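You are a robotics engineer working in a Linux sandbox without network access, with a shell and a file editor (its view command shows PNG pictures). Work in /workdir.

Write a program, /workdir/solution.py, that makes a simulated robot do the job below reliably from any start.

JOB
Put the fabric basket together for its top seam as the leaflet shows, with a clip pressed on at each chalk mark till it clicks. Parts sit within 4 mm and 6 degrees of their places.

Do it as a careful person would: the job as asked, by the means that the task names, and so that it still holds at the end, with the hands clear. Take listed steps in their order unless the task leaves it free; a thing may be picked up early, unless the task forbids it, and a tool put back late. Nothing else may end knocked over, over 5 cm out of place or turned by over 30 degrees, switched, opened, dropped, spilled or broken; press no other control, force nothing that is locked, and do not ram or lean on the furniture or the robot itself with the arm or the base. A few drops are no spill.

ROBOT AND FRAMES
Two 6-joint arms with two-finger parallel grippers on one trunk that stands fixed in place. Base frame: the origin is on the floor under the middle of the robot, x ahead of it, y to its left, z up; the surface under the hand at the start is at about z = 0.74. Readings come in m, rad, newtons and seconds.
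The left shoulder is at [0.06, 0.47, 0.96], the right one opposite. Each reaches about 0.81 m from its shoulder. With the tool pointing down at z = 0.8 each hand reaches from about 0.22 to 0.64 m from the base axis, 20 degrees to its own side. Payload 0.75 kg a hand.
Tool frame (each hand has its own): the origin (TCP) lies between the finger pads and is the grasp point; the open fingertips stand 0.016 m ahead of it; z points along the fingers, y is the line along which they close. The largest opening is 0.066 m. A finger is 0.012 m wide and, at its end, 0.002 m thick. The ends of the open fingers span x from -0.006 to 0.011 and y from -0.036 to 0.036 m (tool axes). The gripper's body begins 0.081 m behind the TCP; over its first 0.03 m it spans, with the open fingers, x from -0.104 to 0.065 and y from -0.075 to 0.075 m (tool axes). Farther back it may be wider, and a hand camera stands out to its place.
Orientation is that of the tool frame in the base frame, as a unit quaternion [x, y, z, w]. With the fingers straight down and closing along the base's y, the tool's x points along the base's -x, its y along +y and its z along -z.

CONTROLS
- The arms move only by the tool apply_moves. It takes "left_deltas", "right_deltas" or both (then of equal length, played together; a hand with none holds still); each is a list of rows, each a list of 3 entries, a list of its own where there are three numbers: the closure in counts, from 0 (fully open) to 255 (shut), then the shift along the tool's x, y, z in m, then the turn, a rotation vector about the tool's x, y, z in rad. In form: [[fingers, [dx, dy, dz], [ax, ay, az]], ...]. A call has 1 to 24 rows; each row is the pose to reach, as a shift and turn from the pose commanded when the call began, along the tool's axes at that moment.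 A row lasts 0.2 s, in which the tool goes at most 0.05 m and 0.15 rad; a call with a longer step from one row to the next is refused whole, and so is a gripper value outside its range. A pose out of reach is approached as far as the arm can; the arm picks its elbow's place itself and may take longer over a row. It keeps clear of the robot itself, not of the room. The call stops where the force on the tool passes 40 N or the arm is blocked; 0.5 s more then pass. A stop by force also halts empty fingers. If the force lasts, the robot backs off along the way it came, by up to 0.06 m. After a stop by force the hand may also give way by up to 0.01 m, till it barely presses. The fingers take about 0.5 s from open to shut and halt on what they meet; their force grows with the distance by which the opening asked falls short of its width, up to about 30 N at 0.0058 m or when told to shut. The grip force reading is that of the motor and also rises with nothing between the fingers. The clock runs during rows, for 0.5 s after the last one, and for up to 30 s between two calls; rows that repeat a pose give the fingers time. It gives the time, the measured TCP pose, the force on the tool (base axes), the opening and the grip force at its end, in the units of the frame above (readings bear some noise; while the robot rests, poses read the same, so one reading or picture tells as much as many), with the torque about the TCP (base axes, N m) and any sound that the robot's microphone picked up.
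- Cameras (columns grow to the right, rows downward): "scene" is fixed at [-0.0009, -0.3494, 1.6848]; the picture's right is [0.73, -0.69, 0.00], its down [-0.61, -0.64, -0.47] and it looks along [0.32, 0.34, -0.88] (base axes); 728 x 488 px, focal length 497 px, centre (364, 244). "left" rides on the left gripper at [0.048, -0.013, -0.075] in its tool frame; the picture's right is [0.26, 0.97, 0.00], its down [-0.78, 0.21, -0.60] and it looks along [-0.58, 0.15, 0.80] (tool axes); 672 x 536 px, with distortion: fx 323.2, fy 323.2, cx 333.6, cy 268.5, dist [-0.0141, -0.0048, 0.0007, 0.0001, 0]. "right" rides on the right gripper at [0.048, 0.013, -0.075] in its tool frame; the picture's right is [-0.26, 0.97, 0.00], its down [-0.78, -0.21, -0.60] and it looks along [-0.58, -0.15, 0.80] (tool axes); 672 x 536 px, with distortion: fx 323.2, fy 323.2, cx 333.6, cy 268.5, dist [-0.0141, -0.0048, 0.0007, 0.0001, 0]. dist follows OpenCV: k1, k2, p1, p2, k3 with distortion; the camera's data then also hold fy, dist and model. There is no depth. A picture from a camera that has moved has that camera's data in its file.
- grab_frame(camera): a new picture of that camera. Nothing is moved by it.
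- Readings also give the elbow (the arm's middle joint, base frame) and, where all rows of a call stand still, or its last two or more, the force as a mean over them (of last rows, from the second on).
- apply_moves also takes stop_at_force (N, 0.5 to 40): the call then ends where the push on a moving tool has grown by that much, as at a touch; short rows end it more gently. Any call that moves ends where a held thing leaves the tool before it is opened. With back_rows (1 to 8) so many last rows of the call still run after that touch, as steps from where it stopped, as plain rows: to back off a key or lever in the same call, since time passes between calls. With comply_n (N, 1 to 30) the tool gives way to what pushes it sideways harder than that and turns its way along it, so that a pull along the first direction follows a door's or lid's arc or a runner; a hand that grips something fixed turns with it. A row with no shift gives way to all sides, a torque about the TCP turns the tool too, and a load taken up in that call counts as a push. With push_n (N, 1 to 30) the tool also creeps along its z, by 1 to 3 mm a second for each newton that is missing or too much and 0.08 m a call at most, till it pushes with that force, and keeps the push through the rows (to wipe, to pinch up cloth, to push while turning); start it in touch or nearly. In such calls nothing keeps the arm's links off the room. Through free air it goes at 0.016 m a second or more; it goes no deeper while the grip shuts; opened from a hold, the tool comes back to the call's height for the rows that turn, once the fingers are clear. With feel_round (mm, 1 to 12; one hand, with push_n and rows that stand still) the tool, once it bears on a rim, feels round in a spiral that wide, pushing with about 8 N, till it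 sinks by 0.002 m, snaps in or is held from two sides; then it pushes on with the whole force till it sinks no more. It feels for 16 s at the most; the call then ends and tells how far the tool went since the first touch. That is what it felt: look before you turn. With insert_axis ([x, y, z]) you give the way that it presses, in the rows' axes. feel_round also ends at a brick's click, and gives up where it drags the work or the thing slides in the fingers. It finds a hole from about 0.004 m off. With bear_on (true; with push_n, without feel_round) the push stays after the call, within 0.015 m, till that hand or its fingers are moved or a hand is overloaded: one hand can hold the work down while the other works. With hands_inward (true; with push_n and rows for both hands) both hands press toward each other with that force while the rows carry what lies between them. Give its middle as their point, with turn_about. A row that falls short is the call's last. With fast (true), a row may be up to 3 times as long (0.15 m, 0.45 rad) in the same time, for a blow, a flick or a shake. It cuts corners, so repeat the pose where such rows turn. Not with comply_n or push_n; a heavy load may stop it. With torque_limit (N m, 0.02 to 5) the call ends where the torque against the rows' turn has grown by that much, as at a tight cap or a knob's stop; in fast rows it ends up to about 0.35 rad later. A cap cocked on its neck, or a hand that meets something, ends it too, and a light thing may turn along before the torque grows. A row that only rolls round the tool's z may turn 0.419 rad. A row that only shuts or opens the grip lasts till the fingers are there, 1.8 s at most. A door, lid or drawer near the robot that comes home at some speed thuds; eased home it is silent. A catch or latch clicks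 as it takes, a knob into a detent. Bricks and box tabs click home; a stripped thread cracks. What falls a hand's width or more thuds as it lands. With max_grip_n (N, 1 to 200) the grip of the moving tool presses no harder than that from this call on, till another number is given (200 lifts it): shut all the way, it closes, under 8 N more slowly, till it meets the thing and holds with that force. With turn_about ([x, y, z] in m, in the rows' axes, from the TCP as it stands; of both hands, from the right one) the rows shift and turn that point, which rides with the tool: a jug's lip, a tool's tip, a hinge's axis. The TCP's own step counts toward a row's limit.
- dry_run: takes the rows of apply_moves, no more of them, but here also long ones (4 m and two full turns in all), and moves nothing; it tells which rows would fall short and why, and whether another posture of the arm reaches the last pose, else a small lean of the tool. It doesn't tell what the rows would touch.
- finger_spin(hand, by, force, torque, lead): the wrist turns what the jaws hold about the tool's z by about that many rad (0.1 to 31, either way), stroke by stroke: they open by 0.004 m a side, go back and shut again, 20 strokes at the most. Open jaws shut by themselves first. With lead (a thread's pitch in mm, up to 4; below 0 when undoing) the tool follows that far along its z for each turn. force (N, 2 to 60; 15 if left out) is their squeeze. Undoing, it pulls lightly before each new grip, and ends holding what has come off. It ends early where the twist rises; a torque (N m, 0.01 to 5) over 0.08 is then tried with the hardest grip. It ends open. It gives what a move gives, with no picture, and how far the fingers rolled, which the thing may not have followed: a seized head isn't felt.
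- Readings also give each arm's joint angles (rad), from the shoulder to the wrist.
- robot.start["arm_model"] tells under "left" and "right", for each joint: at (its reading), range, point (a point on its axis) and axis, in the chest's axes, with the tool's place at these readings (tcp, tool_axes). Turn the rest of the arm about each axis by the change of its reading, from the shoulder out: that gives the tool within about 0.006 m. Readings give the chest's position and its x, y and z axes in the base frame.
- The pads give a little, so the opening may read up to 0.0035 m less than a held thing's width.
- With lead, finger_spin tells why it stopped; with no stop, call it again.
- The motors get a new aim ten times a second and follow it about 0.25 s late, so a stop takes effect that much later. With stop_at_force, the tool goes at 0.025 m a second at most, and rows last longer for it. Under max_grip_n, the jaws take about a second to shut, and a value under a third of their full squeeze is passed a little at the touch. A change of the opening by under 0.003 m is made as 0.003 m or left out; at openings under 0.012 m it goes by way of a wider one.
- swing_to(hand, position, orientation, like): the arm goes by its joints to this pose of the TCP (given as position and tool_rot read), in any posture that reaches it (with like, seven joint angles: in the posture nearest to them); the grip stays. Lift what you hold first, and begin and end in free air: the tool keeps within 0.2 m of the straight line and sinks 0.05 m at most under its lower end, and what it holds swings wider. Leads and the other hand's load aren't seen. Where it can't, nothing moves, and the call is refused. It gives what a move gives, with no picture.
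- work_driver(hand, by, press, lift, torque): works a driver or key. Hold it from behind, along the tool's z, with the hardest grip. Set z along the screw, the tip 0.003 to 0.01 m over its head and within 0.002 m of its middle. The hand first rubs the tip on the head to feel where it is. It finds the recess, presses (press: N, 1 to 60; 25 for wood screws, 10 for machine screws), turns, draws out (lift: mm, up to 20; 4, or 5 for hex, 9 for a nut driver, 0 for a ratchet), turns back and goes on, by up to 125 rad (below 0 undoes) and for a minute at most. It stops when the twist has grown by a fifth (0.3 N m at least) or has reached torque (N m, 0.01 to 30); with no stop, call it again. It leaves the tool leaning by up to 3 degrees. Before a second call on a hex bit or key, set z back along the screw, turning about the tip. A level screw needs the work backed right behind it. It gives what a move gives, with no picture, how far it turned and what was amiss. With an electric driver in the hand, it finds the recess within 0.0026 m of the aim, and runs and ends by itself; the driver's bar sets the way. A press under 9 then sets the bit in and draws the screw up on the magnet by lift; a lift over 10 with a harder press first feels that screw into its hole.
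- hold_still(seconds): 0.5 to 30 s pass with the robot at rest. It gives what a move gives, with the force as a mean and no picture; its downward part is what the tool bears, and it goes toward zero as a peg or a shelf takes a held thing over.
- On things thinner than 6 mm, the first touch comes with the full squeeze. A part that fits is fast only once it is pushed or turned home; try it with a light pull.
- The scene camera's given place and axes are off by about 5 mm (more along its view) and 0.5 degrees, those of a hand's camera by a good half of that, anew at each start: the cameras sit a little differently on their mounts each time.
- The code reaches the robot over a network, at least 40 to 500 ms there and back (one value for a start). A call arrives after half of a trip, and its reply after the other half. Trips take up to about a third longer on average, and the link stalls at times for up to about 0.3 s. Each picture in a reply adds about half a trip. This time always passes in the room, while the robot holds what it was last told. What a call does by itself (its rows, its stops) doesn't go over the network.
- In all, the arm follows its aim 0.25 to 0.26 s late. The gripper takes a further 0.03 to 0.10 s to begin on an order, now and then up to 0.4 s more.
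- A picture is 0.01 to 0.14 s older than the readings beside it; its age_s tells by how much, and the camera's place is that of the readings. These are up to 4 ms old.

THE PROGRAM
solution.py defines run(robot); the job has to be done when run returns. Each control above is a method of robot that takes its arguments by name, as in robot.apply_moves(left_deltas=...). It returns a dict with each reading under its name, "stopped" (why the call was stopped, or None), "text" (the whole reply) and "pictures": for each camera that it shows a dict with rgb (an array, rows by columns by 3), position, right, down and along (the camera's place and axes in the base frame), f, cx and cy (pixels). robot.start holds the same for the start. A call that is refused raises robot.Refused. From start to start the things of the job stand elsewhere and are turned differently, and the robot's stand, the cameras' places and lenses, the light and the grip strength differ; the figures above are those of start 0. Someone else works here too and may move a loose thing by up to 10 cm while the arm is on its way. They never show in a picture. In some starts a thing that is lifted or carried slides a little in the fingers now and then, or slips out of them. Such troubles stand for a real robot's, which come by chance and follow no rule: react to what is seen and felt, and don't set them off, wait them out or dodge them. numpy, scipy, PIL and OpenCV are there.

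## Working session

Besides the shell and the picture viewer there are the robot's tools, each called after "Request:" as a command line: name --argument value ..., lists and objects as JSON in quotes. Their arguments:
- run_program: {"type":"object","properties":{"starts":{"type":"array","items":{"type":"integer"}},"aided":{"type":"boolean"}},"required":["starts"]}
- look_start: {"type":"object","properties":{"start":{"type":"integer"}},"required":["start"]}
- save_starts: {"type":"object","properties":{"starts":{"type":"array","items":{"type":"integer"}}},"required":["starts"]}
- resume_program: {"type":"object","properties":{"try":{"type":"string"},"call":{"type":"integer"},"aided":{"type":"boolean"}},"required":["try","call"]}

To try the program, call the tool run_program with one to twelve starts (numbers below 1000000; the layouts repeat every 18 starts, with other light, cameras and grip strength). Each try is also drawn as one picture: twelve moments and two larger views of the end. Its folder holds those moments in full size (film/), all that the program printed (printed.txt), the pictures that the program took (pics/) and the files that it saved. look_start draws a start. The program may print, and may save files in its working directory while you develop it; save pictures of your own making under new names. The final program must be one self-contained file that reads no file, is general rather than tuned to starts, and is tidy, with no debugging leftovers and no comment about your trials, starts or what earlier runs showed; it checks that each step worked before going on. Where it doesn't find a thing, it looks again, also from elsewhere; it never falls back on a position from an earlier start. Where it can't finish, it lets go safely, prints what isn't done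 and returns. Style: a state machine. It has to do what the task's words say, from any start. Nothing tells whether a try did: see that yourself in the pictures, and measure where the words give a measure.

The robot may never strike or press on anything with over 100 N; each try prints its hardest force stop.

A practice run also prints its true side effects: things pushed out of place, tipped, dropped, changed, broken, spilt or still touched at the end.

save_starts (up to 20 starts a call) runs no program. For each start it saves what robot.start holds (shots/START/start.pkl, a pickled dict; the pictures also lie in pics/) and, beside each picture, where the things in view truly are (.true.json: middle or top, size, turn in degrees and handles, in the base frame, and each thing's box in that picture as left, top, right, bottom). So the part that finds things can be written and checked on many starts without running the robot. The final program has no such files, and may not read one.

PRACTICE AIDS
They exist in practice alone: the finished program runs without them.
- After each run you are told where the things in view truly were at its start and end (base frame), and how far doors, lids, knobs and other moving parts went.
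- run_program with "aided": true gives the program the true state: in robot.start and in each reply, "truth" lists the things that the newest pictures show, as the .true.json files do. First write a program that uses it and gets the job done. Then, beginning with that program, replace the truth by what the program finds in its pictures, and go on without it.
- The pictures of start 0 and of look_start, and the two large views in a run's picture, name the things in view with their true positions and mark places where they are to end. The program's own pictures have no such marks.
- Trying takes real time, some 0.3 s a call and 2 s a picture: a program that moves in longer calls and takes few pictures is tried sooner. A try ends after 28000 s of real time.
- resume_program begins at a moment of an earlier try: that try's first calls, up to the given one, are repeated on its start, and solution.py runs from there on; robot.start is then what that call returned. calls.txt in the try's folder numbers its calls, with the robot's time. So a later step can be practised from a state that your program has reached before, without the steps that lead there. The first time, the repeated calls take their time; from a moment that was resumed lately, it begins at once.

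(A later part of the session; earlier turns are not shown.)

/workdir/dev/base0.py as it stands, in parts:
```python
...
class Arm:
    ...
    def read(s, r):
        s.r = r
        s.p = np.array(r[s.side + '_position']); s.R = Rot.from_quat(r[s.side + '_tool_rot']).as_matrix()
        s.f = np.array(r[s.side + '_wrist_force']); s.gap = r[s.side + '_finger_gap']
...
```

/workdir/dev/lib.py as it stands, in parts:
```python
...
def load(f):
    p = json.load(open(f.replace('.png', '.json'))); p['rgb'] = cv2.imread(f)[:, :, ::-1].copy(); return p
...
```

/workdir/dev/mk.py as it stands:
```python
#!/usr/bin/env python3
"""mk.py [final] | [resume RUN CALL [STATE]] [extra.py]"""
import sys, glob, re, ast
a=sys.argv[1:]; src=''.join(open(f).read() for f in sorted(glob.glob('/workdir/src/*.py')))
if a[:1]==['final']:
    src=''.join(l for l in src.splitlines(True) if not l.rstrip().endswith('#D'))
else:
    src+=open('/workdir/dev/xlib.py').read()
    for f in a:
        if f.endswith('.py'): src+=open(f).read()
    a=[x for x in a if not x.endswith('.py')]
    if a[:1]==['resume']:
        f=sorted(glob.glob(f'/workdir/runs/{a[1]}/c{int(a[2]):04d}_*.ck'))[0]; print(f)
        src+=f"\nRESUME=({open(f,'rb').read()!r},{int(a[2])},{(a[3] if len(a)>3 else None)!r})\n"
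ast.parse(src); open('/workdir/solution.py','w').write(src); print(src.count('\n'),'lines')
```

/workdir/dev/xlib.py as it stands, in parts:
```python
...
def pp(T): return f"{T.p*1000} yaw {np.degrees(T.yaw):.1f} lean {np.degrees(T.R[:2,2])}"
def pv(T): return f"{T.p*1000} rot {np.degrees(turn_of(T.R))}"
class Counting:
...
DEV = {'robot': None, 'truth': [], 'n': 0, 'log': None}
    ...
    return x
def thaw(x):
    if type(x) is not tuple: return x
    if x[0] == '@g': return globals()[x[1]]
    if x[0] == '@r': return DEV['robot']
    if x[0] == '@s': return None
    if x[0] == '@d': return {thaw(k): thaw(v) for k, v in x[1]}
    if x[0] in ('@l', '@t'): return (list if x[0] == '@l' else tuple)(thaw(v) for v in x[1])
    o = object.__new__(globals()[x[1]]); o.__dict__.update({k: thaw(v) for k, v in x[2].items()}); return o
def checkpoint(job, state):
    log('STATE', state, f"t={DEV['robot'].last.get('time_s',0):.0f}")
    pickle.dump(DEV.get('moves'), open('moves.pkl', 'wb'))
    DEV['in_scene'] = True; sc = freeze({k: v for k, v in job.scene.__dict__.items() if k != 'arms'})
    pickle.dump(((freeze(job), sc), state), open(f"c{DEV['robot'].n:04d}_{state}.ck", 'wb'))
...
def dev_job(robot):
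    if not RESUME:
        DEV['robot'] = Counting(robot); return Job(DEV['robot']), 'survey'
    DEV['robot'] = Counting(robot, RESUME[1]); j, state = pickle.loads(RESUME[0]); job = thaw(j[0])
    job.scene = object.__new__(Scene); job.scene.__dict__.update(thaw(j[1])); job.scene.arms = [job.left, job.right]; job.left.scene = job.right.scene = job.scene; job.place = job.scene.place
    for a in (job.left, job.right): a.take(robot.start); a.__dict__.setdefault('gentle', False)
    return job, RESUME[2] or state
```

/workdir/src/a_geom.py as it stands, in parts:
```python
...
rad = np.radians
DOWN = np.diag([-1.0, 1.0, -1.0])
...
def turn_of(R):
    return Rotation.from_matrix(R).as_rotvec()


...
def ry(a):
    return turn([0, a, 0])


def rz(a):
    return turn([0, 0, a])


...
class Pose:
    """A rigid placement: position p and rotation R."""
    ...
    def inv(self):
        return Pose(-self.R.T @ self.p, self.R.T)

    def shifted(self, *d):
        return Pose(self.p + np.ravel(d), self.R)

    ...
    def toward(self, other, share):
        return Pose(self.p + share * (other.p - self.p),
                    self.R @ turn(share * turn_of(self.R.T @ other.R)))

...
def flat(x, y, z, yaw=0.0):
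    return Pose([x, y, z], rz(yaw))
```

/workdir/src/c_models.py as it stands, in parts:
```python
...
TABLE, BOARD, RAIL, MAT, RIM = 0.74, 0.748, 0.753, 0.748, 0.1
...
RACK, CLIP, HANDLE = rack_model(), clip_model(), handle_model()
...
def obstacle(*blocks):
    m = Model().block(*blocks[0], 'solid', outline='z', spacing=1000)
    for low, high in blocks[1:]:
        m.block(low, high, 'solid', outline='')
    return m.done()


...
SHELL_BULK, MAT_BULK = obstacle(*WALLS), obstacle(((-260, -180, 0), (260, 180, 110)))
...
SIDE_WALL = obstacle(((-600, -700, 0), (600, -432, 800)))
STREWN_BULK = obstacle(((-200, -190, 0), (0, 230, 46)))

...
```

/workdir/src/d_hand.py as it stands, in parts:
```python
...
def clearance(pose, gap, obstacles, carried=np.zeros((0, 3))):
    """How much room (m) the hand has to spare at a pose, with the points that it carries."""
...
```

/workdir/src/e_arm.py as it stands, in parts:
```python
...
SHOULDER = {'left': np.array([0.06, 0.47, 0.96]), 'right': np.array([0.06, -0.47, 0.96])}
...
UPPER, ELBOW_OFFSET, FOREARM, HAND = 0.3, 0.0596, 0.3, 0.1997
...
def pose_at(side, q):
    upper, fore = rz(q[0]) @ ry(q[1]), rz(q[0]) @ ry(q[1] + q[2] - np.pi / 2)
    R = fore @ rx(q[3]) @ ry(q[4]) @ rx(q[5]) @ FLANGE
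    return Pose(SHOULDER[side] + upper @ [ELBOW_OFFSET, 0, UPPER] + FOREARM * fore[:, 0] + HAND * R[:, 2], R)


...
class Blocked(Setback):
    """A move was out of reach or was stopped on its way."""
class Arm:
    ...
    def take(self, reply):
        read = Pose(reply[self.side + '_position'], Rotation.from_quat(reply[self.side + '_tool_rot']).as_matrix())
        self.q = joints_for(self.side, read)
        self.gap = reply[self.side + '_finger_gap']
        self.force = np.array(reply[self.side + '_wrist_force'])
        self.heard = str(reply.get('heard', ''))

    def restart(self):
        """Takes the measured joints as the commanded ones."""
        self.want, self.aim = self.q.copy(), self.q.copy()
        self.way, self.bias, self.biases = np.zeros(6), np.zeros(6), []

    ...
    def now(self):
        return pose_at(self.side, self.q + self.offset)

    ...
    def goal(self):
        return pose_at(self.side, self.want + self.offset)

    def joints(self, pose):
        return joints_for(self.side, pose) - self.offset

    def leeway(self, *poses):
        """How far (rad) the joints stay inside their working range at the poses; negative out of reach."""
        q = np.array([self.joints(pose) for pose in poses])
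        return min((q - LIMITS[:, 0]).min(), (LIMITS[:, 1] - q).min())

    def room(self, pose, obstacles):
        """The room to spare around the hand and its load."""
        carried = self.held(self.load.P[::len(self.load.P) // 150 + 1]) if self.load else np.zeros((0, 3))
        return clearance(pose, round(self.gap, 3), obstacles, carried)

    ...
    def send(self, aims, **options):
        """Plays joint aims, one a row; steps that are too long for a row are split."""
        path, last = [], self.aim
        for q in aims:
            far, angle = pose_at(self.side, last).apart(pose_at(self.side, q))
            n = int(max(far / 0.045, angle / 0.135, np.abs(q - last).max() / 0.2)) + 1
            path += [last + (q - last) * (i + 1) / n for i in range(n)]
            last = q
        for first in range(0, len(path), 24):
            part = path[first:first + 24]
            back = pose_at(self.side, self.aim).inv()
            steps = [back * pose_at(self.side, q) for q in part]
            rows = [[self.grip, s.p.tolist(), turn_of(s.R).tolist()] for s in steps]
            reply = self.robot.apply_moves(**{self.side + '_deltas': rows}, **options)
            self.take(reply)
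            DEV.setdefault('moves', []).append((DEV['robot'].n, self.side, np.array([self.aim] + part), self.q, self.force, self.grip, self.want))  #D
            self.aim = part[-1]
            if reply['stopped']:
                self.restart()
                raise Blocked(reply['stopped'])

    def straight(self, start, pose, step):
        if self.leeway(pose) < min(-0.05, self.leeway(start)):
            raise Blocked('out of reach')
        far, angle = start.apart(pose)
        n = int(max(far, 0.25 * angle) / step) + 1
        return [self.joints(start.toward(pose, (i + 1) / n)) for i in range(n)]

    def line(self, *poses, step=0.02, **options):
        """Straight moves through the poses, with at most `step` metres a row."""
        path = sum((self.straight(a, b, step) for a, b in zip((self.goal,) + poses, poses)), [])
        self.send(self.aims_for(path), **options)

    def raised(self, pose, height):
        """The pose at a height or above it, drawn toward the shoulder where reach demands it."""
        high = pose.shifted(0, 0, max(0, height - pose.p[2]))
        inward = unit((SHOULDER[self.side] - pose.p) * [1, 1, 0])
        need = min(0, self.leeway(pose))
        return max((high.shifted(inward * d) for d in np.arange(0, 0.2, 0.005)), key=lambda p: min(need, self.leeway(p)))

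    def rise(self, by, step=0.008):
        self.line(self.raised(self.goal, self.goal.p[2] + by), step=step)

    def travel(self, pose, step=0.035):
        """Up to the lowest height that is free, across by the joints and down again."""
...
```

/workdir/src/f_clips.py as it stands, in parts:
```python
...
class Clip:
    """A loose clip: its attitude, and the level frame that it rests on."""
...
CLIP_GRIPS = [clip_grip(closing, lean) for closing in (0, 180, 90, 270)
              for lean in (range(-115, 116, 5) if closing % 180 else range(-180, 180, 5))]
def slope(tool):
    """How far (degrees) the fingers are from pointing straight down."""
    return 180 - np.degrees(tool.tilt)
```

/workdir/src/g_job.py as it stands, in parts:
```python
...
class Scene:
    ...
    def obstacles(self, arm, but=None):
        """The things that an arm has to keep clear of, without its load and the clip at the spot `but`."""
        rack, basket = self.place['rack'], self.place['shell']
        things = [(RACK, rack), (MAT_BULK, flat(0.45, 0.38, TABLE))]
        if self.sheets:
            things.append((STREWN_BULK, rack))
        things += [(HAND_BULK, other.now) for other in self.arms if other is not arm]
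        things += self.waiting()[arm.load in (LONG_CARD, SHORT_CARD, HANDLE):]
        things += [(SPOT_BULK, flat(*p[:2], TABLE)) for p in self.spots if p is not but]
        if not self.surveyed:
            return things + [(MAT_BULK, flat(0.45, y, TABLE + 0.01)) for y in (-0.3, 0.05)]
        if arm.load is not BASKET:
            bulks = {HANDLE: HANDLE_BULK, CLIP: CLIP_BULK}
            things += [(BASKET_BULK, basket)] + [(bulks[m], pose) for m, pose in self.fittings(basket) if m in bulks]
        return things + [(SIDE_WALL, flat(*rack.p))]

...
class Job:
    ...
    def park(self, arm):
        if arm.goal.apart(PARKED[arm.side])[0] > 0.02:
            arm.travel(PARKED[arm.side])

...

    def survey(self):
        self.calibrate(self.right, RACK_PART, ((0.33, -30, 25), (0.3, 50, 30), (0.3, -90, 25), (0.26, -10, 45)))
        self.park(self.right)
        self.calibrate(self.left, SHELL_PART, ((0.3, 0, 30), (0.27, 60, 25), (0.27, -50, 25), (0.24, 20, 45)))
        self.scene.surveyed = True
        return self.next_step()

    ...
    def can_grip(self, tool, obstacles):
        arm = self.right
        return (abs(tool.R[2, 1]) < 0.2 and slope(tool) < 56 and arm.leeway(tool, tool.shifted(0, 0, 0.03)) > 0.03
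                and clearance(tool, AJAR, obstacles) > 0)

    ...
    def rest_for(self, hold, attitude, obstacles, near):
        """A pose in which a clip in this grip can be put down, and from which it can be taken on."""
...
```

Request:
run_program --starts '[0]' --aided true

```text
start 0: the program ran to its end; ended at 4 s after 4 calls; force stops 0; side effects: none; picture: runs/027_start0/film.png
truly, at the start (base frame, m): basket shell middle [0.435, 0.065, 0.79], turned -92.0 degrees; striped lining middle [0.47, 0.367, 0.796], turned -99.0 degrees; base pad middle [0.322, 0.39, 0.765], turned -99.0 degrees; long stiffener middle [0.523, -0.148, 0.794], turned -90.0 degrees; short stiffener middle [0.522, -0.3, 0.777], turned -90.0 degrees; basket handle middle [0.419, -0.138, 0.8], turned -90.0 degrees; long stiffener middle [0.473, -0.148, 0.794], turned -90.0 degrees; short stiffener middle [0.472, -0.3, 0.777], turned -90.0 degrees; basket handle middle [0.419, -0.282, 0.8], turned -90.0 degrees; binding clip middle [0.325, 0.012, 0.749], turned -173.0 degrees; binding clip middle [0.335, -0.157, 0.764], turned 87.0 degrees; binding clip middle [0.359, -0.24, 0.769], turned -90.0 degrees; binding clip middle [0.367, -0.354, 0.764], turned 47.0 degrees; binding clip middle [0.245, -0.09, 0.756], turned -21.0 degrees; binding clip middle [0.25, -0.223, 0.756], turned 94.0 degrees; binding clip middle [0.279, -0.244, 0.764], turned -5.0 degrees
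truly, at the end (base frame, m): basket shell middle [0.435, 0.065, 0.79], turned -92.0 degrees; striped lining middle [0.47, 0.367, 0.796], turned -99.0 degrees; base pad middle [0.322, 0.39, 0.765], turned -99.0 degrees; long stiffener middle [0.523, -0.148, 0.794], turned -90.0 degrees; short stiffener middle [0.522, -0.3, 0.777], turned -90.0 degrees; basket handle middle [0.419, -0.138, 0.8], turned -90.0 degrees; long stiffener middle [0.473, -0.148, 0.794], turned -90.0 degrees; short stiffener middle [0.472, -0.3, 0.777], turned -90.0 degrees; basket handle middle [0.419, -0.282, 0.8], turned -90.0 degrees; binding clip middle [0.325, 0.012, 0.749], turned -173.0 degrees; binding clip middle [0.335, -0.157, 0.764], turned 87.0 degrees; binding clip middle [0.359, -0.24, 0.769], turned -90.0 degrees; binding clip middle [0.367, -0.354, 0.764], turned 47.0 degrees; binding clip middle [0.245, -0.09, 0.756], turned -21.0 degrees; binding clip middle [0.25, -0.223, 0.756], turned 94.0 degrees; binding clip middle [0.279, -0.244, 0.764], turned -5.0 degrees
top q [ 1.21 -0.29  2.26 -0.33  1.03  1.19] aim [ 1.21 -0.3   2.27 -0.33  1.02  1.19] t 1.8 |  ['stopped', 'text', 'time_s', 'chest position', 'chest axes', 'truth', 'pictures']
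a q [ 1.21  0.08  2.49 -0.68  0.47  1.64] aim [ 1.21  0.09  2.5  -0.66  0.46  1.62] t 3.1 |  ['stopped', 'text', 'time_s', 'chest position', 'chest axes', 'truth', 'pictures']
right hand would fall short: row 1, 2, 3, 4, 5, 6, 7, 8, 9, 10, 11, 12, 13, 14, 15, 16, 17, 18, 19, 20, 21, 22, 23, 24 (row 1: the arm would meet the robot's body; short by 0.004 m and 0.052 rad; another posture of the arm reaches the last pose)
b q [ 1.21  0.08  2.49 -0.68  0.47  1.64] aim [ 0.66  0.05  2.52  0.68  0.45 -1.45] t 4.0 |  ['stopped', 'text', 'time_s', 'chest position', 'chest axes', 'truth', 'pictures']
time_s: 4.0
left_position: [0.2845, 0.047, 1.0415]
left_tool_rot: [0.002, 1.0, 0.009, -0.004]
left_wrist_force: [0.0, 1.8, -0.8]
left_ft_torque: [-0.08, -0.13, -0.01]
left_finger_gap: 0.066
left_gripper_force: 0.0
left_joint angles: [1.082, 0.456, 0.0, 0.99, 0.0, 1.717, 1.079]
left_elbow: [0.1469, 0.306, 1.2032]
right_position: [0.2128, -0.2267, 0.8132]
right_tool_rot: [-0.083, 0.982, 0.022, 0.17]
right_wrist_force: [0.4, 1.4, 3.7]
right_ft_torque: [-0.16, -0.02, -0.13]
right_finger_gap: 0.066
right_gripper_force: 0.1
right_joint angles: [1.208, 0.082, 0.0, 2.492, -0.677, 0.468, 1.634]
right_elbow: [0.0898, -0.391, 1.254]
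right hand out of reach, approached as far as the arm can: row 1 (row 1: the arm would meet the robot's body; short by 0.004 m and 0.052 rad)
right joints allow a turn about the tool's z of: [0.175, 0.0]
chest position: [-0.0001, -0.0002, 0.9601]
chest axes: [[1.0, 0.0, 0.0], [0.0, 1.0, 0.0], [0.0, 0.0, 1.0]]
```

```bash
cd /workdir && cat > dev/x_body.py <<'E'

def run(robot):
    import re
    job, _ = dev_job(robot); arm = job.right
    def scan(tag, a, b):
        back = pose_at('right', arm.aim).inv()
        poses = [a.shifted(0, 0, 0.15)] + [a.toward(b, i / 22) for i in range(23)]
        rows = [[0, (back * p).p.tolist(), turn_of((back * p).R).tolist()] for p in poses]
        t = robot.dry_run(right_deltas=rows)['text']
        m = re.search(r'\(row (\d+): ([^;]*)', t)
        print(tag, (poses[int(m.group(1)) - 1].p * 1000, m.group(1), m.group(2)) if m else t[:60])
    for yaw in (0, 90, -90, 170):
        R = rz(rad(yaw)) @ DOWN
        for y in (-0.22,):
            scan(f'x scan yaw {yaw} y {y} z 770', Pose([0.28, y, 0.77], R), Pose([0.17, y, 0.77], R))
            scan(f'x scan yaw {yaw} y {y} z 800', Pose([0.28, y, 0.80], R), Pose([0.17, y, 0.80], R))
            scan(f'z scan yaw {yaw} y {y} x 160', Pose([0.16, y, 0.87], R), Pose([0.16, y, 0.76], R))
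    R = rz(rad(30)) @ DOWN
    for y in (-0.05, -0.12, -0.33, -0.38):
        scan(f'x scan y {y} z 770', Pose([0.29, y, 0.77], R), Pose([0.18, y, 0.77], R))
    R = rz(rad(80)) @ DOWN
    for x in (0.05, 0.1, 0.19, 0.2, 0.21, 0.22, 0.23):
        scan(f'z scan x {x}', Pose([x, -0.18, 0.86], R), Pose([x, -0.18, 0.75], R))
    for t in (30, 50):
        R = ry(rad(-t)) @ DOWN
        scan(f'x scan tilt {t}', Pose([0.42, -0.12, 0.77], R), Pose([0.2, -0.12, 0.77], R))
E
python3 dev/mk.py dev/x_body.py
```

```text
1922 lines
```

Request:
run_program --starts '[0]' --aided true

```text
start 0: the program ran to its end; ended at 2 s after 25 calls; force stops 0; side effects: none; picture: runs/028_start0/film.png
truly, at the start (base frame, m): basket shell middle [0.435, 0.065, 0.79], turned -92.0 degrees; striped lining middle [0.47, 0.367, 0.796], turned -99.0 degrees; base pad middle [0.322, 0.39, 0.765], turned -99.0 degrees; long stiffener middle [0.523, -0.148, 0.794], turned -90.0 degrees; short stiffener middle [0.522, -0.3, 0.777], turned -90.0 degrees; basket handle middle [0.419, -0.138, 0.8], turned -90.0 degrees; long stiffener middle [0.473, -0.148, 0.794], turned -90.0 degrees; short stiffener middle [0.472, -0.3, 0.777], turned -90.0 degrees; basket handle middle [0.419, -0.282, 0.8], turned -90.0 degrees; binding clip middle [0.325, 0.012, 0.749], turned -173.0 degrees; binding clip middle [0.335, -0.157, 0.764], turned 87.0 degrees; binding clip middle [0.359, -0.24, 0.769], turned -90.0 degrees; binding clip middle [0.367, -0.354, 0.764], turned 47.0 degrees; binding clip middle [0.245, -0.09, 0.756], turned -21.0 degrees; binding clip middle [0.25, -0.223, 0.756], turned 94.0 degrees; binding clip middle [0.279, -0.244, 0.764], turned -5.0 degrees
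truly, at the end (base frame, m): basket shell middle [0.435, 0.065, 0.79], turned -92.0 degrees; striped lining middle [0.47, 0.367, 0.796], turned -99.0 degrees; base pad middle [0.322, 0.39, 0.765], turned -99.0 degrees; long stiffener middle [0.523, -0.148, 0.794], turned -90.0 degrees; short stiffener middle [0.522, -0.3, 0.777], turned -90.0 degrees; basket handle middle [0.419, -0.138, 0.8], turned -90.0 degrees; long stiffener middle [0.473, -0.148, 0.794], turned -90.0 degrees; short stiffener middle [0.472, -0.3, 0.777], turned -90.0 degrees; basket handle middle [0.419, -0.282, 0.8], turned -90.0 degrees; binding clip middle [0.325, 0.012, 0.749], turned -173.0 degrees; binding clip middle [0.335, -0.157, 0.764], turned 87.0 degrees; binding clip middle [0.359, -0.24, 0.769], turned -90.0 degrees; binding clip middle [0.367, -0.354, 0.764], turned 47.0 degrees; binding clip middle [0.245, -0.09, 0.756], turned -21.0 degrees; binding clip middle [0.25, -0.223, 0.756], turned 94.0 degrees; binding clip middle [0.279, -0.244, 0.764], turned -5.0 degrees
x scan yaw 0 y -0.22 z 770 (array([ 195., -220.,  770.]), '19', "the arm would meet the robot's body")
x scan yaw 0 y -0.22 z 800 (array([ 185., -220.,  800.]), '21', "the arm would meet the robot's body")
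z scan yaw 0 y -0.22 x 160 (array([ 160., -220.,  845.]), '7', "the arm would meet the robot's body")
x scan yaw 90 y -0.22 z 770 (array([ 230., -220.,  770.]), '12', "the arm would meet the robot's body")
x scan yaw 90 y -0.22 z 800 (array([ 225., -220.,  800.]), '13', "the arm would meet the robot's body")
z scan yaw 90 y -0.22 x 160 (array([ 160., -220.,  845.]), '7', "the arm would meet the robot's body")
x scan yaw -90 y -0.22 z 770 (array([ 230., -220.,  770.]), '12', "the arm would meet the robot's body")
x scan yaw -90 y -0.22 z 800 (array([ 225., -220.,  800.]), '13', "the arm would meet the robot's body")
z scan yaw -90 y -0.22 x 160 (array([ 160., -220.,  845.]), '7', "the arm would meet the robot's body")
x scan yaw 170 y -0.22 z 770 (array([ 205., -220.,  770.]), '17', "the arm would meet the robot's body")
x scan yaw 170 y -0.22 z 800 (array([ 200., -220.,  800.]), '18', "the arm would meet the robot's body")
z scan yaw 170 y -0.22 x 160 (array([ 160., -220.,  845.]), '7', "the arm would meet the robot's body")
x scan y -0.05 z 770 (array([290., -50., 920.]), '1', 'the arm would meet the other arm')
x scan y -0.12 z 770 (array([ 220., -120.,  770.]), '16', "the arm would meet the robot's body")
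x scan y -0.33 z 770 (array([ 220., -330.,  770.]), '16', "the arm would meet the robot's body")
x scan y -0.38 z 770 (array([ 220., -380.,  770.]), '16', "the arm would meet the robot's body")
z scan x 0.05 (array([  50., -180.,  845.]), '5', "the arm would meet the robot's body")
z scan x 0.1 (array([ 100., -180.,  845.]), '5', "the arm would meet the robot's body")
z scan x 0.19 (array([ 190., -180.,  845.]), '5', "the arm would meet the robot's body")
z scan x 0.2 (array([ 200., -180.,  845.]), '5', "the arm would meet the robot's body")
z scan x 0.21 (array([ 210., -180.,  840.]), '6', "the arm would meet the robot's body")
z scan x 0.22 (array([ 220., -180.,  820.]), '10', "the arm would meet the robot's body")
z scan x 0.23 (array([ 230., -180.,  800.]), '14', "the arm would meet the robot's body")
x scan tilt 30 (array([ 260., -120.,  770.]), '18', "the arm would meet the robot's body")
x scan tilt 50 (array([ 300., -120.,  770.]), '14', "the arm would meet the robot's body")
```

```bash
cd /workdir && python3 - <<'E'
s=open('src/c_models.py').read()
s=s.replace("STREWN_BULK = ","BASE_PLATE = obstacle(((-400, -700, 0), (190, 700, 95)))\nSTREWN_BULK = ")
open('src/c_models.py','w').write(s)
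s=open('src/g_job.py').read()
s=s.replace("things = [(RACK, rack), (MAT_BULK, flat(0.45, 0.38, TABLE))]","things = [(RACK, rack), (MAT_BULK, flat(0.45, 0.38, TABLE)), (BASE_PLATE, flat(0, 0, TABLE))]")
s=s.replace("""    def survey(self):
""","""    def survey(self):
        self.park(self.left)
""")
open('src/g_job.py','w').write(s)
s=open('src/e_arm.py').read()
s=s.replace("""                raise Blocked(reply['stopped'])
""","""                raise Blocked(reply['stopped'])
            if 'out of reach' in reply['text'] or np.abs(self.q - self.aim).max() > 0.1:
                self.reset_aim()
                raise Blocked('the arm has fallen short')

    def reset_aim(self):
        \"\"\"After a row that fell short, the commanded pose is unknown: a short swing upward sets it anew.\"\"\"
        self.restart()
        q = self.joints(self.raised(self.goal, self.goal.p[2] + 0.02))
        pose = pose_at(self.side, q)
        self.take(self.robot.swing_to(hand=self.side, position=pose.p.tolist(), like=np.insert(q, 2, 0).tolist(),
                                      orientation=Rotation.from_matrix(pose.R).as_quat().tolist()))
        self.want = self.aim = q
""")
s=s.replace('''        """The room to spare around the hand and its load."""
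        carried = self.held(self.load.P[::len(self.load.P) // 150 + 1]) if self.load else np.zeros((0, 3))
''','''        """The room to spare around the hand, its load and the elbow."""
        q = self.joints(pose)
        carried = pose.inv()(SHOULDER[self.side] + rz(q[0]) @ ry(q[1]) @ [0, 0, UPPER] + 0.035 * np.vstack([np.eye(3), -np.eye(3)]))
        if self.load:
            carried = np.vstack([carried, self.held(self.load.P[::len(self.load.P) // 150 + 1])])
''')
open('src/e_arm.py','w').write(s)
E
cat >> dev/lib.py <<'E'
def load_job(run,call):
    src=open('/workdir/dev/xlib.py').read(); a=src.index('def thaw'); b=src.index('def checkpoint'); DEV={'robot':None}
    g=globals(); g['DEV']=DEV; exec(src[a:b],g)
    j,state=pickle.load(open(sorted(glob.glob(f'/workdir/runs/{run}/c{call:04d}_*.ck'))[0],'rb')); job=thaw(j[0])
    job.scene=object.__new__(Scene); job.scene.__dict__.update(thaw(j[1])); job.scene.arms=[job.left,job.right]; job.left.scene=job.right.scene=job.scene; job.place=job.scene.place
    return job
def pv(T): return f"{T.p*1000} rot {np.degrees(turn_of(T.R))}"
E
cat > dev/t49.py <<'E'
exec(open('/workdir/dev/lib.py').read())
job=load_job('026_start0',409); arm=job.right; spot=job.scene.spots[0]
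clip=Clip('on its side',flat(0.33319,-0.19133,0.748,rad(96))); print(job.place['rack'].inv()(clip.middle)*1000, spot)
ob=job.scene.obstacles(arm,spot)
for g in CLIP_GRIPS:
    t=clip.pose*g
    if abs(t.R[2,1])<0.2 and slope(t)<56 and round(slope(g))%10==0: print(round(slope(t)),round(slope(g)),f'{arm.leeway(t,t.shifted(0,0,0.03)):.2f}',[round(clearance(t,gap,ob)*1000,1) for gap in (0.026,0.02)], job.can_grip(t,ob) and job.rest_for(g,'upright',ob,spot) is not None)
E
python3 dev/t49.py
cat > dev/x_short.py <<'E'

def run(robot):
    job, _ = dev_job(robot); arm = job.right; R = DEV['robot']
    def show(tag): print(tag, 'q-aim', (arm.q - arm.aim) * 1000, 't', R.last['time_s'], arm.now.p)
    a = np.array([1.21, 0.09, 2.5, -0.66, 0.46, 1.62]); b = np.array([0.64, 0.05, 2.52, 0.74, 0.45, -1.58])
    top = arm.joints(pose_at('right', a).shifted(0, 0, 0.15))
    arm.send([top]); show('top')
    arm.send([a]); show('a')
    try: arm.send([b])
    except Blocked as e: print(e)
    show('b')
    arm.rise(0.1); show('up')
    arm.travel(Pose([0.5, -0.45, 0.9], DOWN)); show('far')
    arm.travel(Pose([0.35, -0.2, 0.95], DOWN)); show('far')
    try: arm.send([arm.aim + [0, 0, 0, 0, 0.9, 0]])
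    except Blocked as e: print(e)
    show('limit')
    arm.travel(Pose([0.5, -0.45, 0.9], DOWN)); show('far')
E
python3 dev/mk.py dev/x_short.py
```

```text
[-70.1   44.51  14.47] [ 0.33 -0.19  0.76]
50 140 0.29 [np.float64(-10.0), np.float64(-10.0)] False
40 130 0.37 [np.float64(-5.2), np.float64(-3.2)] False
30 120 0.24 [np.float64(-4.3), np.float64(-2.4)] False
20 110 0.20 [np.float64(-3.9), np.float64(-1.4)] False
10 100 0.27 [np.float64(-3.5), np.float64(-1.7)] False
0 90 0.41 [np.float64(-3.1), np.float64(-2.1)] False
10 80 0.58 [np.float64(-4.3), np.float64(-2.8)] False
20 70 0.50 [np.float64(-5.6), np.float64(-3.0)] False
30 60 0.41 [np.float64(-5.6), np.float64(-5.2)] False
40 50 0.30 [np.float64(-5.8), np.float64(-5.8)] False
50 40 0.18 [np.float64(-12.8), np.float64(-12.8)] False
50 40 0.20 [np.float64(-5.7), np.float64(-6.1)] False
40 50 0.27 [np.float64(-5.7), np.float64(-6.0)] False
30 60 0.31 [np.float64(-5.6), np.float64(-4.3)] False
20 70 0.38 [np.float64(-5.7), np.float64(-2.9)] False
10 80 0.50 [np.float64(-4.1), np.float64(-2.7)] False
0 90 0.40 [np.float64(-3.0), np.float64(-2.1)] False
10 100 0.27 [np.float64(-3.4), np.float64(-1.6)] False
20 110 0.20 [np.float64(-3.7), np.float64(-1.4)] False
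30 120 0.24 [np.float64(-5.2), np.float64(-2.3)] False
40 130 0.37 [np.float64(-5.8), np.float64(-5.8)] False
50 140 0.42 [np.float64(-9.0), np.float64(-9.0)] False
1931 lines
```

Request:
run_program --starts '[0]' --aided true

```text
start 0: the program ran to its end; ended at 20 s after 9 calls; force stops 0; side effects: none; picture: runs/029_start0/film.png
truly, at the start (base frame, m): basket shell middle [0.435, 0.065, 0.79], turned -92.0 degrees; striped lining middle [0.47, 0.367, 0.796], turned -99.0 degrees; base pad middle [0.322, 0.39, 0.765], turned -99.0 degrees; long stiffener middle [0.523, -0.148, 0.794], turned -90.0 degrees; short stiffener middle [0.522, -0.3, 0.777], turned -90.0 degrees; basket handle middle [0.419, -0.138, 0.8], turned -90.0 degrees; long stiffener middle [0.473, -0.148, 0.794], turned -90.0 degrees; short stiffener middle [0.472, -0.3, 0.777], turned -90.0 degrees; basket handle middle [0.419, -0.282, 0.8], turned -90.0 degrees; binding clip middle [0.325, 0.012, 0.749], turned -173.0 degrees; binding clip middle [0.335, -0.157, 0.764], turned 87.0 degrees; binding clip middle [0.359, -0.24, 0.769], turned -90.0 degrees; binding clip middle [0.367, -0.354, 0.764], turned 47.0 degrees; binding clip middle [0.245, -0.09, 0.756], turned -21.0 degrees; binding clip middle [0.25, -0.223, 0.756], turned 94.0 degrees; binding clip middle [0.279, -0.244, 0.764], turned -5.0 degrees
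truly, at the end (base frame, m): basket shell middle [0.435, 0.065, 0.79], turned -92.0 degrees; striped lining middle [0.47, 0.367, 0.796], turned -99.0 degrees; base pad middle [0.322, 0.39, 0.765], turned -99.0 degrees; long stiffener middle [0.523, -0.148, 0.794], turned -90.0 degrees; short stiffener middle [0.522, -0.3, 0.777], turned -90.0 degrees; basket handle middle [0.419, -0.138, 0.8], turned -90.0 degrees; long stiffener middle [0.473, -0.148, 0.794], turned -90.0 degrees; short stiffener middle [0.472, -0.3, 0.777], turned -90.0 degrees; basket handle middle [0.419, -0.282, 0.8], turned -90.0 degrees; binding clip middle [0.325, 0.012, 0.749], turned -173.0 degrees; binding clip middle [0.335, -0.157, 0.764], turned 87.0 degrees; binding clip middle [0.359, -0.24, 0.769], turned -90.0 degrees; binding clip middle [0.367, -0.354, 0.764], turned 47.0 degrees; binding clip middle [0.245, -0.09, 0.756], turned -21.0 degrees; binding clip middle [0.25, -0.223, 0.756], turned 94.0 degrees; binding clip middle [0.279, -0.244, 0.764], turned -5.0 degrees
top q-aim [ -1.61  14.92 -10.37  -6.96   4.82   1.86] t 1.7 [ 0.21 -0.23  0.96]
a q-aim [ -1.49  -8.25 -13.07  -6.95  16.18   5.14] t 3.0 [ 0.21 -0.23  0.81]
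the arm has fallen short
b q-aim [ 1.72 19.23 13.96 -4.92 -4.91  5.68] t 4.7 [ 0.21 -0.23  0.82]
up q-aim [-1.06 18.62 14.89  2.64 -2.4  -1.64] t 7.9 [ 0.21 -0.23  0.93]
far q-aim [-1.31  0.93 18.46 -5.3  -7.43  5.62] t 11.1 [ 0.5  -0.45  0.89]
far q-aim [ 0.15 28.78 -1.17 -1.93 -3.37 -2.93] t 14.0 [ 0.35 -0.2   0.94]
limit q-aim [-0.27 26.2  -0.04  1.08 -7.86 -2.26] t 16.0 [ 0.23 -0.31  1.02]
far q-aim [-3.02  5.43 13.83 -0.78  3.94  4.08] t 19.9 [ 0.5  -0.45  0.89]
```

```bash
cd /workdir && grep -h "locate" runs/02[0346]_start*/log.txt | awk '{print $3, $5, $6}' | sort | awk '{k=$1; n[k]++; s[k]=s[k]" "$2"/"$3} END{for(k in s) print k, s[k]}' | cut -c1-900; grep -n "def \|^class " src/g_job.py | sed -n 18,80p
```

```text
lining  0.84/111 0.84/173 0.84/176 0.85/108 0.85/110 0.90/142 0.90/143 0.91/149 0.92/150 0.94/153 0.94/154 0.94/154 0.95/155 0.96/155
pad  0.93/151 0.99/160 0.99/160 0.99/161 0.99/162 0.99/163 0.99/164 1.00/157 1.00/159 1.00/160 1.00/161 1.00/163 1.00/165 1.00/165 1.00/176 1.00/177
shell  0.66/202 0.69/199 0.70/200 0.71/235 0.72/213 0.76/213 0.76/245 0.79/55 0.81/56 0.82/228 0.83/188 0.83/266 0.83/78 0.84/140 0.84/184 0.84/190 0.84/222 0.84/273 0.84/69 0.85/266 0.86/187 0.86/252 0.86/277 0.86/284 0.86/287 0.87/253 0.87/278 0.87/282 0.87/282 0.87/287 0.88/204 0.88/275 0.88/298 0.89/125 0.89/125 0.89/183 0.89/189 0.89/209 0.89/212 0.90/273 0.91/116 0.91/132 0.91/133 0.91/181 0.91/182 0.91/186 0.91/187 0.91/293 0.92/129 0.92/183 0.92/187 0.92/292 0.93/125 0.93/164 0.93/165 0.93/186 0.93/186 0.93/199 0.93/200 0.93/225 0.93/228 0.93/292 0.94/187 0.94/188 0.94/188 0.94/190 0.94/193 0.94/201 0.94/224 0.94/96 0.95/128 0.95/220 0.96/108 0.96/130 0.96/143 0.96/154 0.96/221 0.96/222 0.96/229 0.96/229 0.96/230 0.97/103 0.97/130 0.97/146 0.97/147 0.97/229 0.97/230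 0.97/232 0.97/235 0.97/98 0.98/230 0.98/233 0.98/233 0.99/139 0.99/215 0.99/215 0.99/215 0.99/242 0.99/243 0.99/243
rack  0.41/103 0.42/99 0.59/173 0.59/184 0.66/218 0.67/228 0.68/216 0.69/191 0.69/223 0.70/211 0.70/226 0.70/227 0.71/177 0.71/196 0.71/196 0.72/199 0.72/208 0.73/216 0.74/230 0.74/231 0.75/205 0.75/234 0.75/251 0.76/207 0.76/212 0.76/214 0.76/245 0.76/246 0.76/246 0.77/235 0.77/251 0.78/238 0.79/266 0.80/250 0.80/269 0.84/114 0.85/212 0.85/213 0.86/226 0.88/233 0.88/234 0.89/230 0.89/232 0.90/232 0.97/299
112:    def undone(self):
116:class Job:
119:    def __init__(self, robot):
128:    def locate(self, arm, part, distance=0.25, swing=0, slant=25):
134:        def fit_from(pose):
160:    def calibrate(self, arm, part, views):
172:    def grasp(self, arm, model, pose, hold, thickness, rise=0.03):
183:    def pick_up(self, arm, part, pose, hold, thickness):
196:    def see_held(self, arm, shot, play, plain=True):
204:        def fit_with(wider, swing, reaches):
224:    def basket_in(self, shot, arm):
237:    def let_sink(self, arm):
247:    def withdraw(self, arm):
251:    def park(self, arm):
255:    def next_step(self):
265:    def survey(self):
273:    def take_insert(self):
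279:        def merit(option):
288:    def lowest(self, tool, heights):
293:    def over_shell(self, height, corner=np.zeros(3), inset=0.0, lean=0.0):
299:    def put_insert(self):
317:    def lower_lining(self):
328:    def lower_pad(self):
341:    def check_insert(self):
353:    def choose_bench(self):
361:        def in_way(bench):
364:        def serves(bench):
373:    def take_basket(self):
379:        def merit(option):
389:    def put_basket(self):
403:    def sheet_plans(self, sheet, pose, basket, leeway):
419:    def take_sheet(self):
449:    def see_gap(self, shot):
459:    def put_sheet(self):
464:        def corner(ahead, height, out=0.0, lift=0.01):
467:        def tool(*where, **how):
470:        def arrive(*where):
475:        def miss():
508:    def check_sheet(self):
527:    def see_clips(self, point, distance, swing):
540:    def find_clips(self):
554:    def can_grip(self, tool, obstacles):
559:    def seat_for(self, hold, obstacles):
568:    def free_places(self, near):
577:    def rest_for(self, hold, attitude, obstacles, near):
590:    def take_clip(self):
630:    def see_held_clip(self, shot):
640:    def carry_clip(self):
655:    def rest_clip(self):
670:    def press_clip(self):
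673:        def tool(height):
708:    def recover(self):
718:    def finish(self):
725:    def give_up(self):
735:def run(robot):
```

```bash
cd /workdir && ls && wc -l src/*.py dev/mk.py dev/xlib.py && cat dev/mk.py
```

```text
dev
pics
runs
shots
solution.py
src
start0
v
   84 src/a_geom.py
  399 src/b_vision.py
  138 src/c_models.py
  102 src/d_hand.py
  276 src/e_arm.py
  102 src/f_clips.py
  747 src/g_job.py
   15 dev/mk.py
   65 dev/xlib.py
 1928 total
#!/usr/bin/env python3
"""mk.py [final] | [resume RUN CALL [STATE]] [extra.py]"""
import sys, glob, re, ast
a=sys.argv[1:]; src=''.join(open(f).read() for f in sorted(glob.glob('/workdir/src/*.py')))
if a[:1]==['final']:
    src=''.join(l for l in src.splitlines(True) if not l.rstrip().endswith('#D'))
else:
    src+=open('/workdir/dev/xlib.py').read()
    for f in a:
        if f.endswith('.py'): src+=open(f).read()
    a=[x for x in a if not x.endswith('.py')]
    if a[:1]==['resume']:
        f=sorted(glob.glob(f'/workdir/runs/{a[1]}/c{int(a[2]):04d}_*.ck'))[0]; print(f)
        src+=f"\nRESUME=({open(f,'rb').read()!r},{int(a[2])},{(a[3] if len(a)>3 else None)!r})\n"
ast.parse(src); open('/workdir/solution.py','w').write(src); print(src.count('\n'),'lines')
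```

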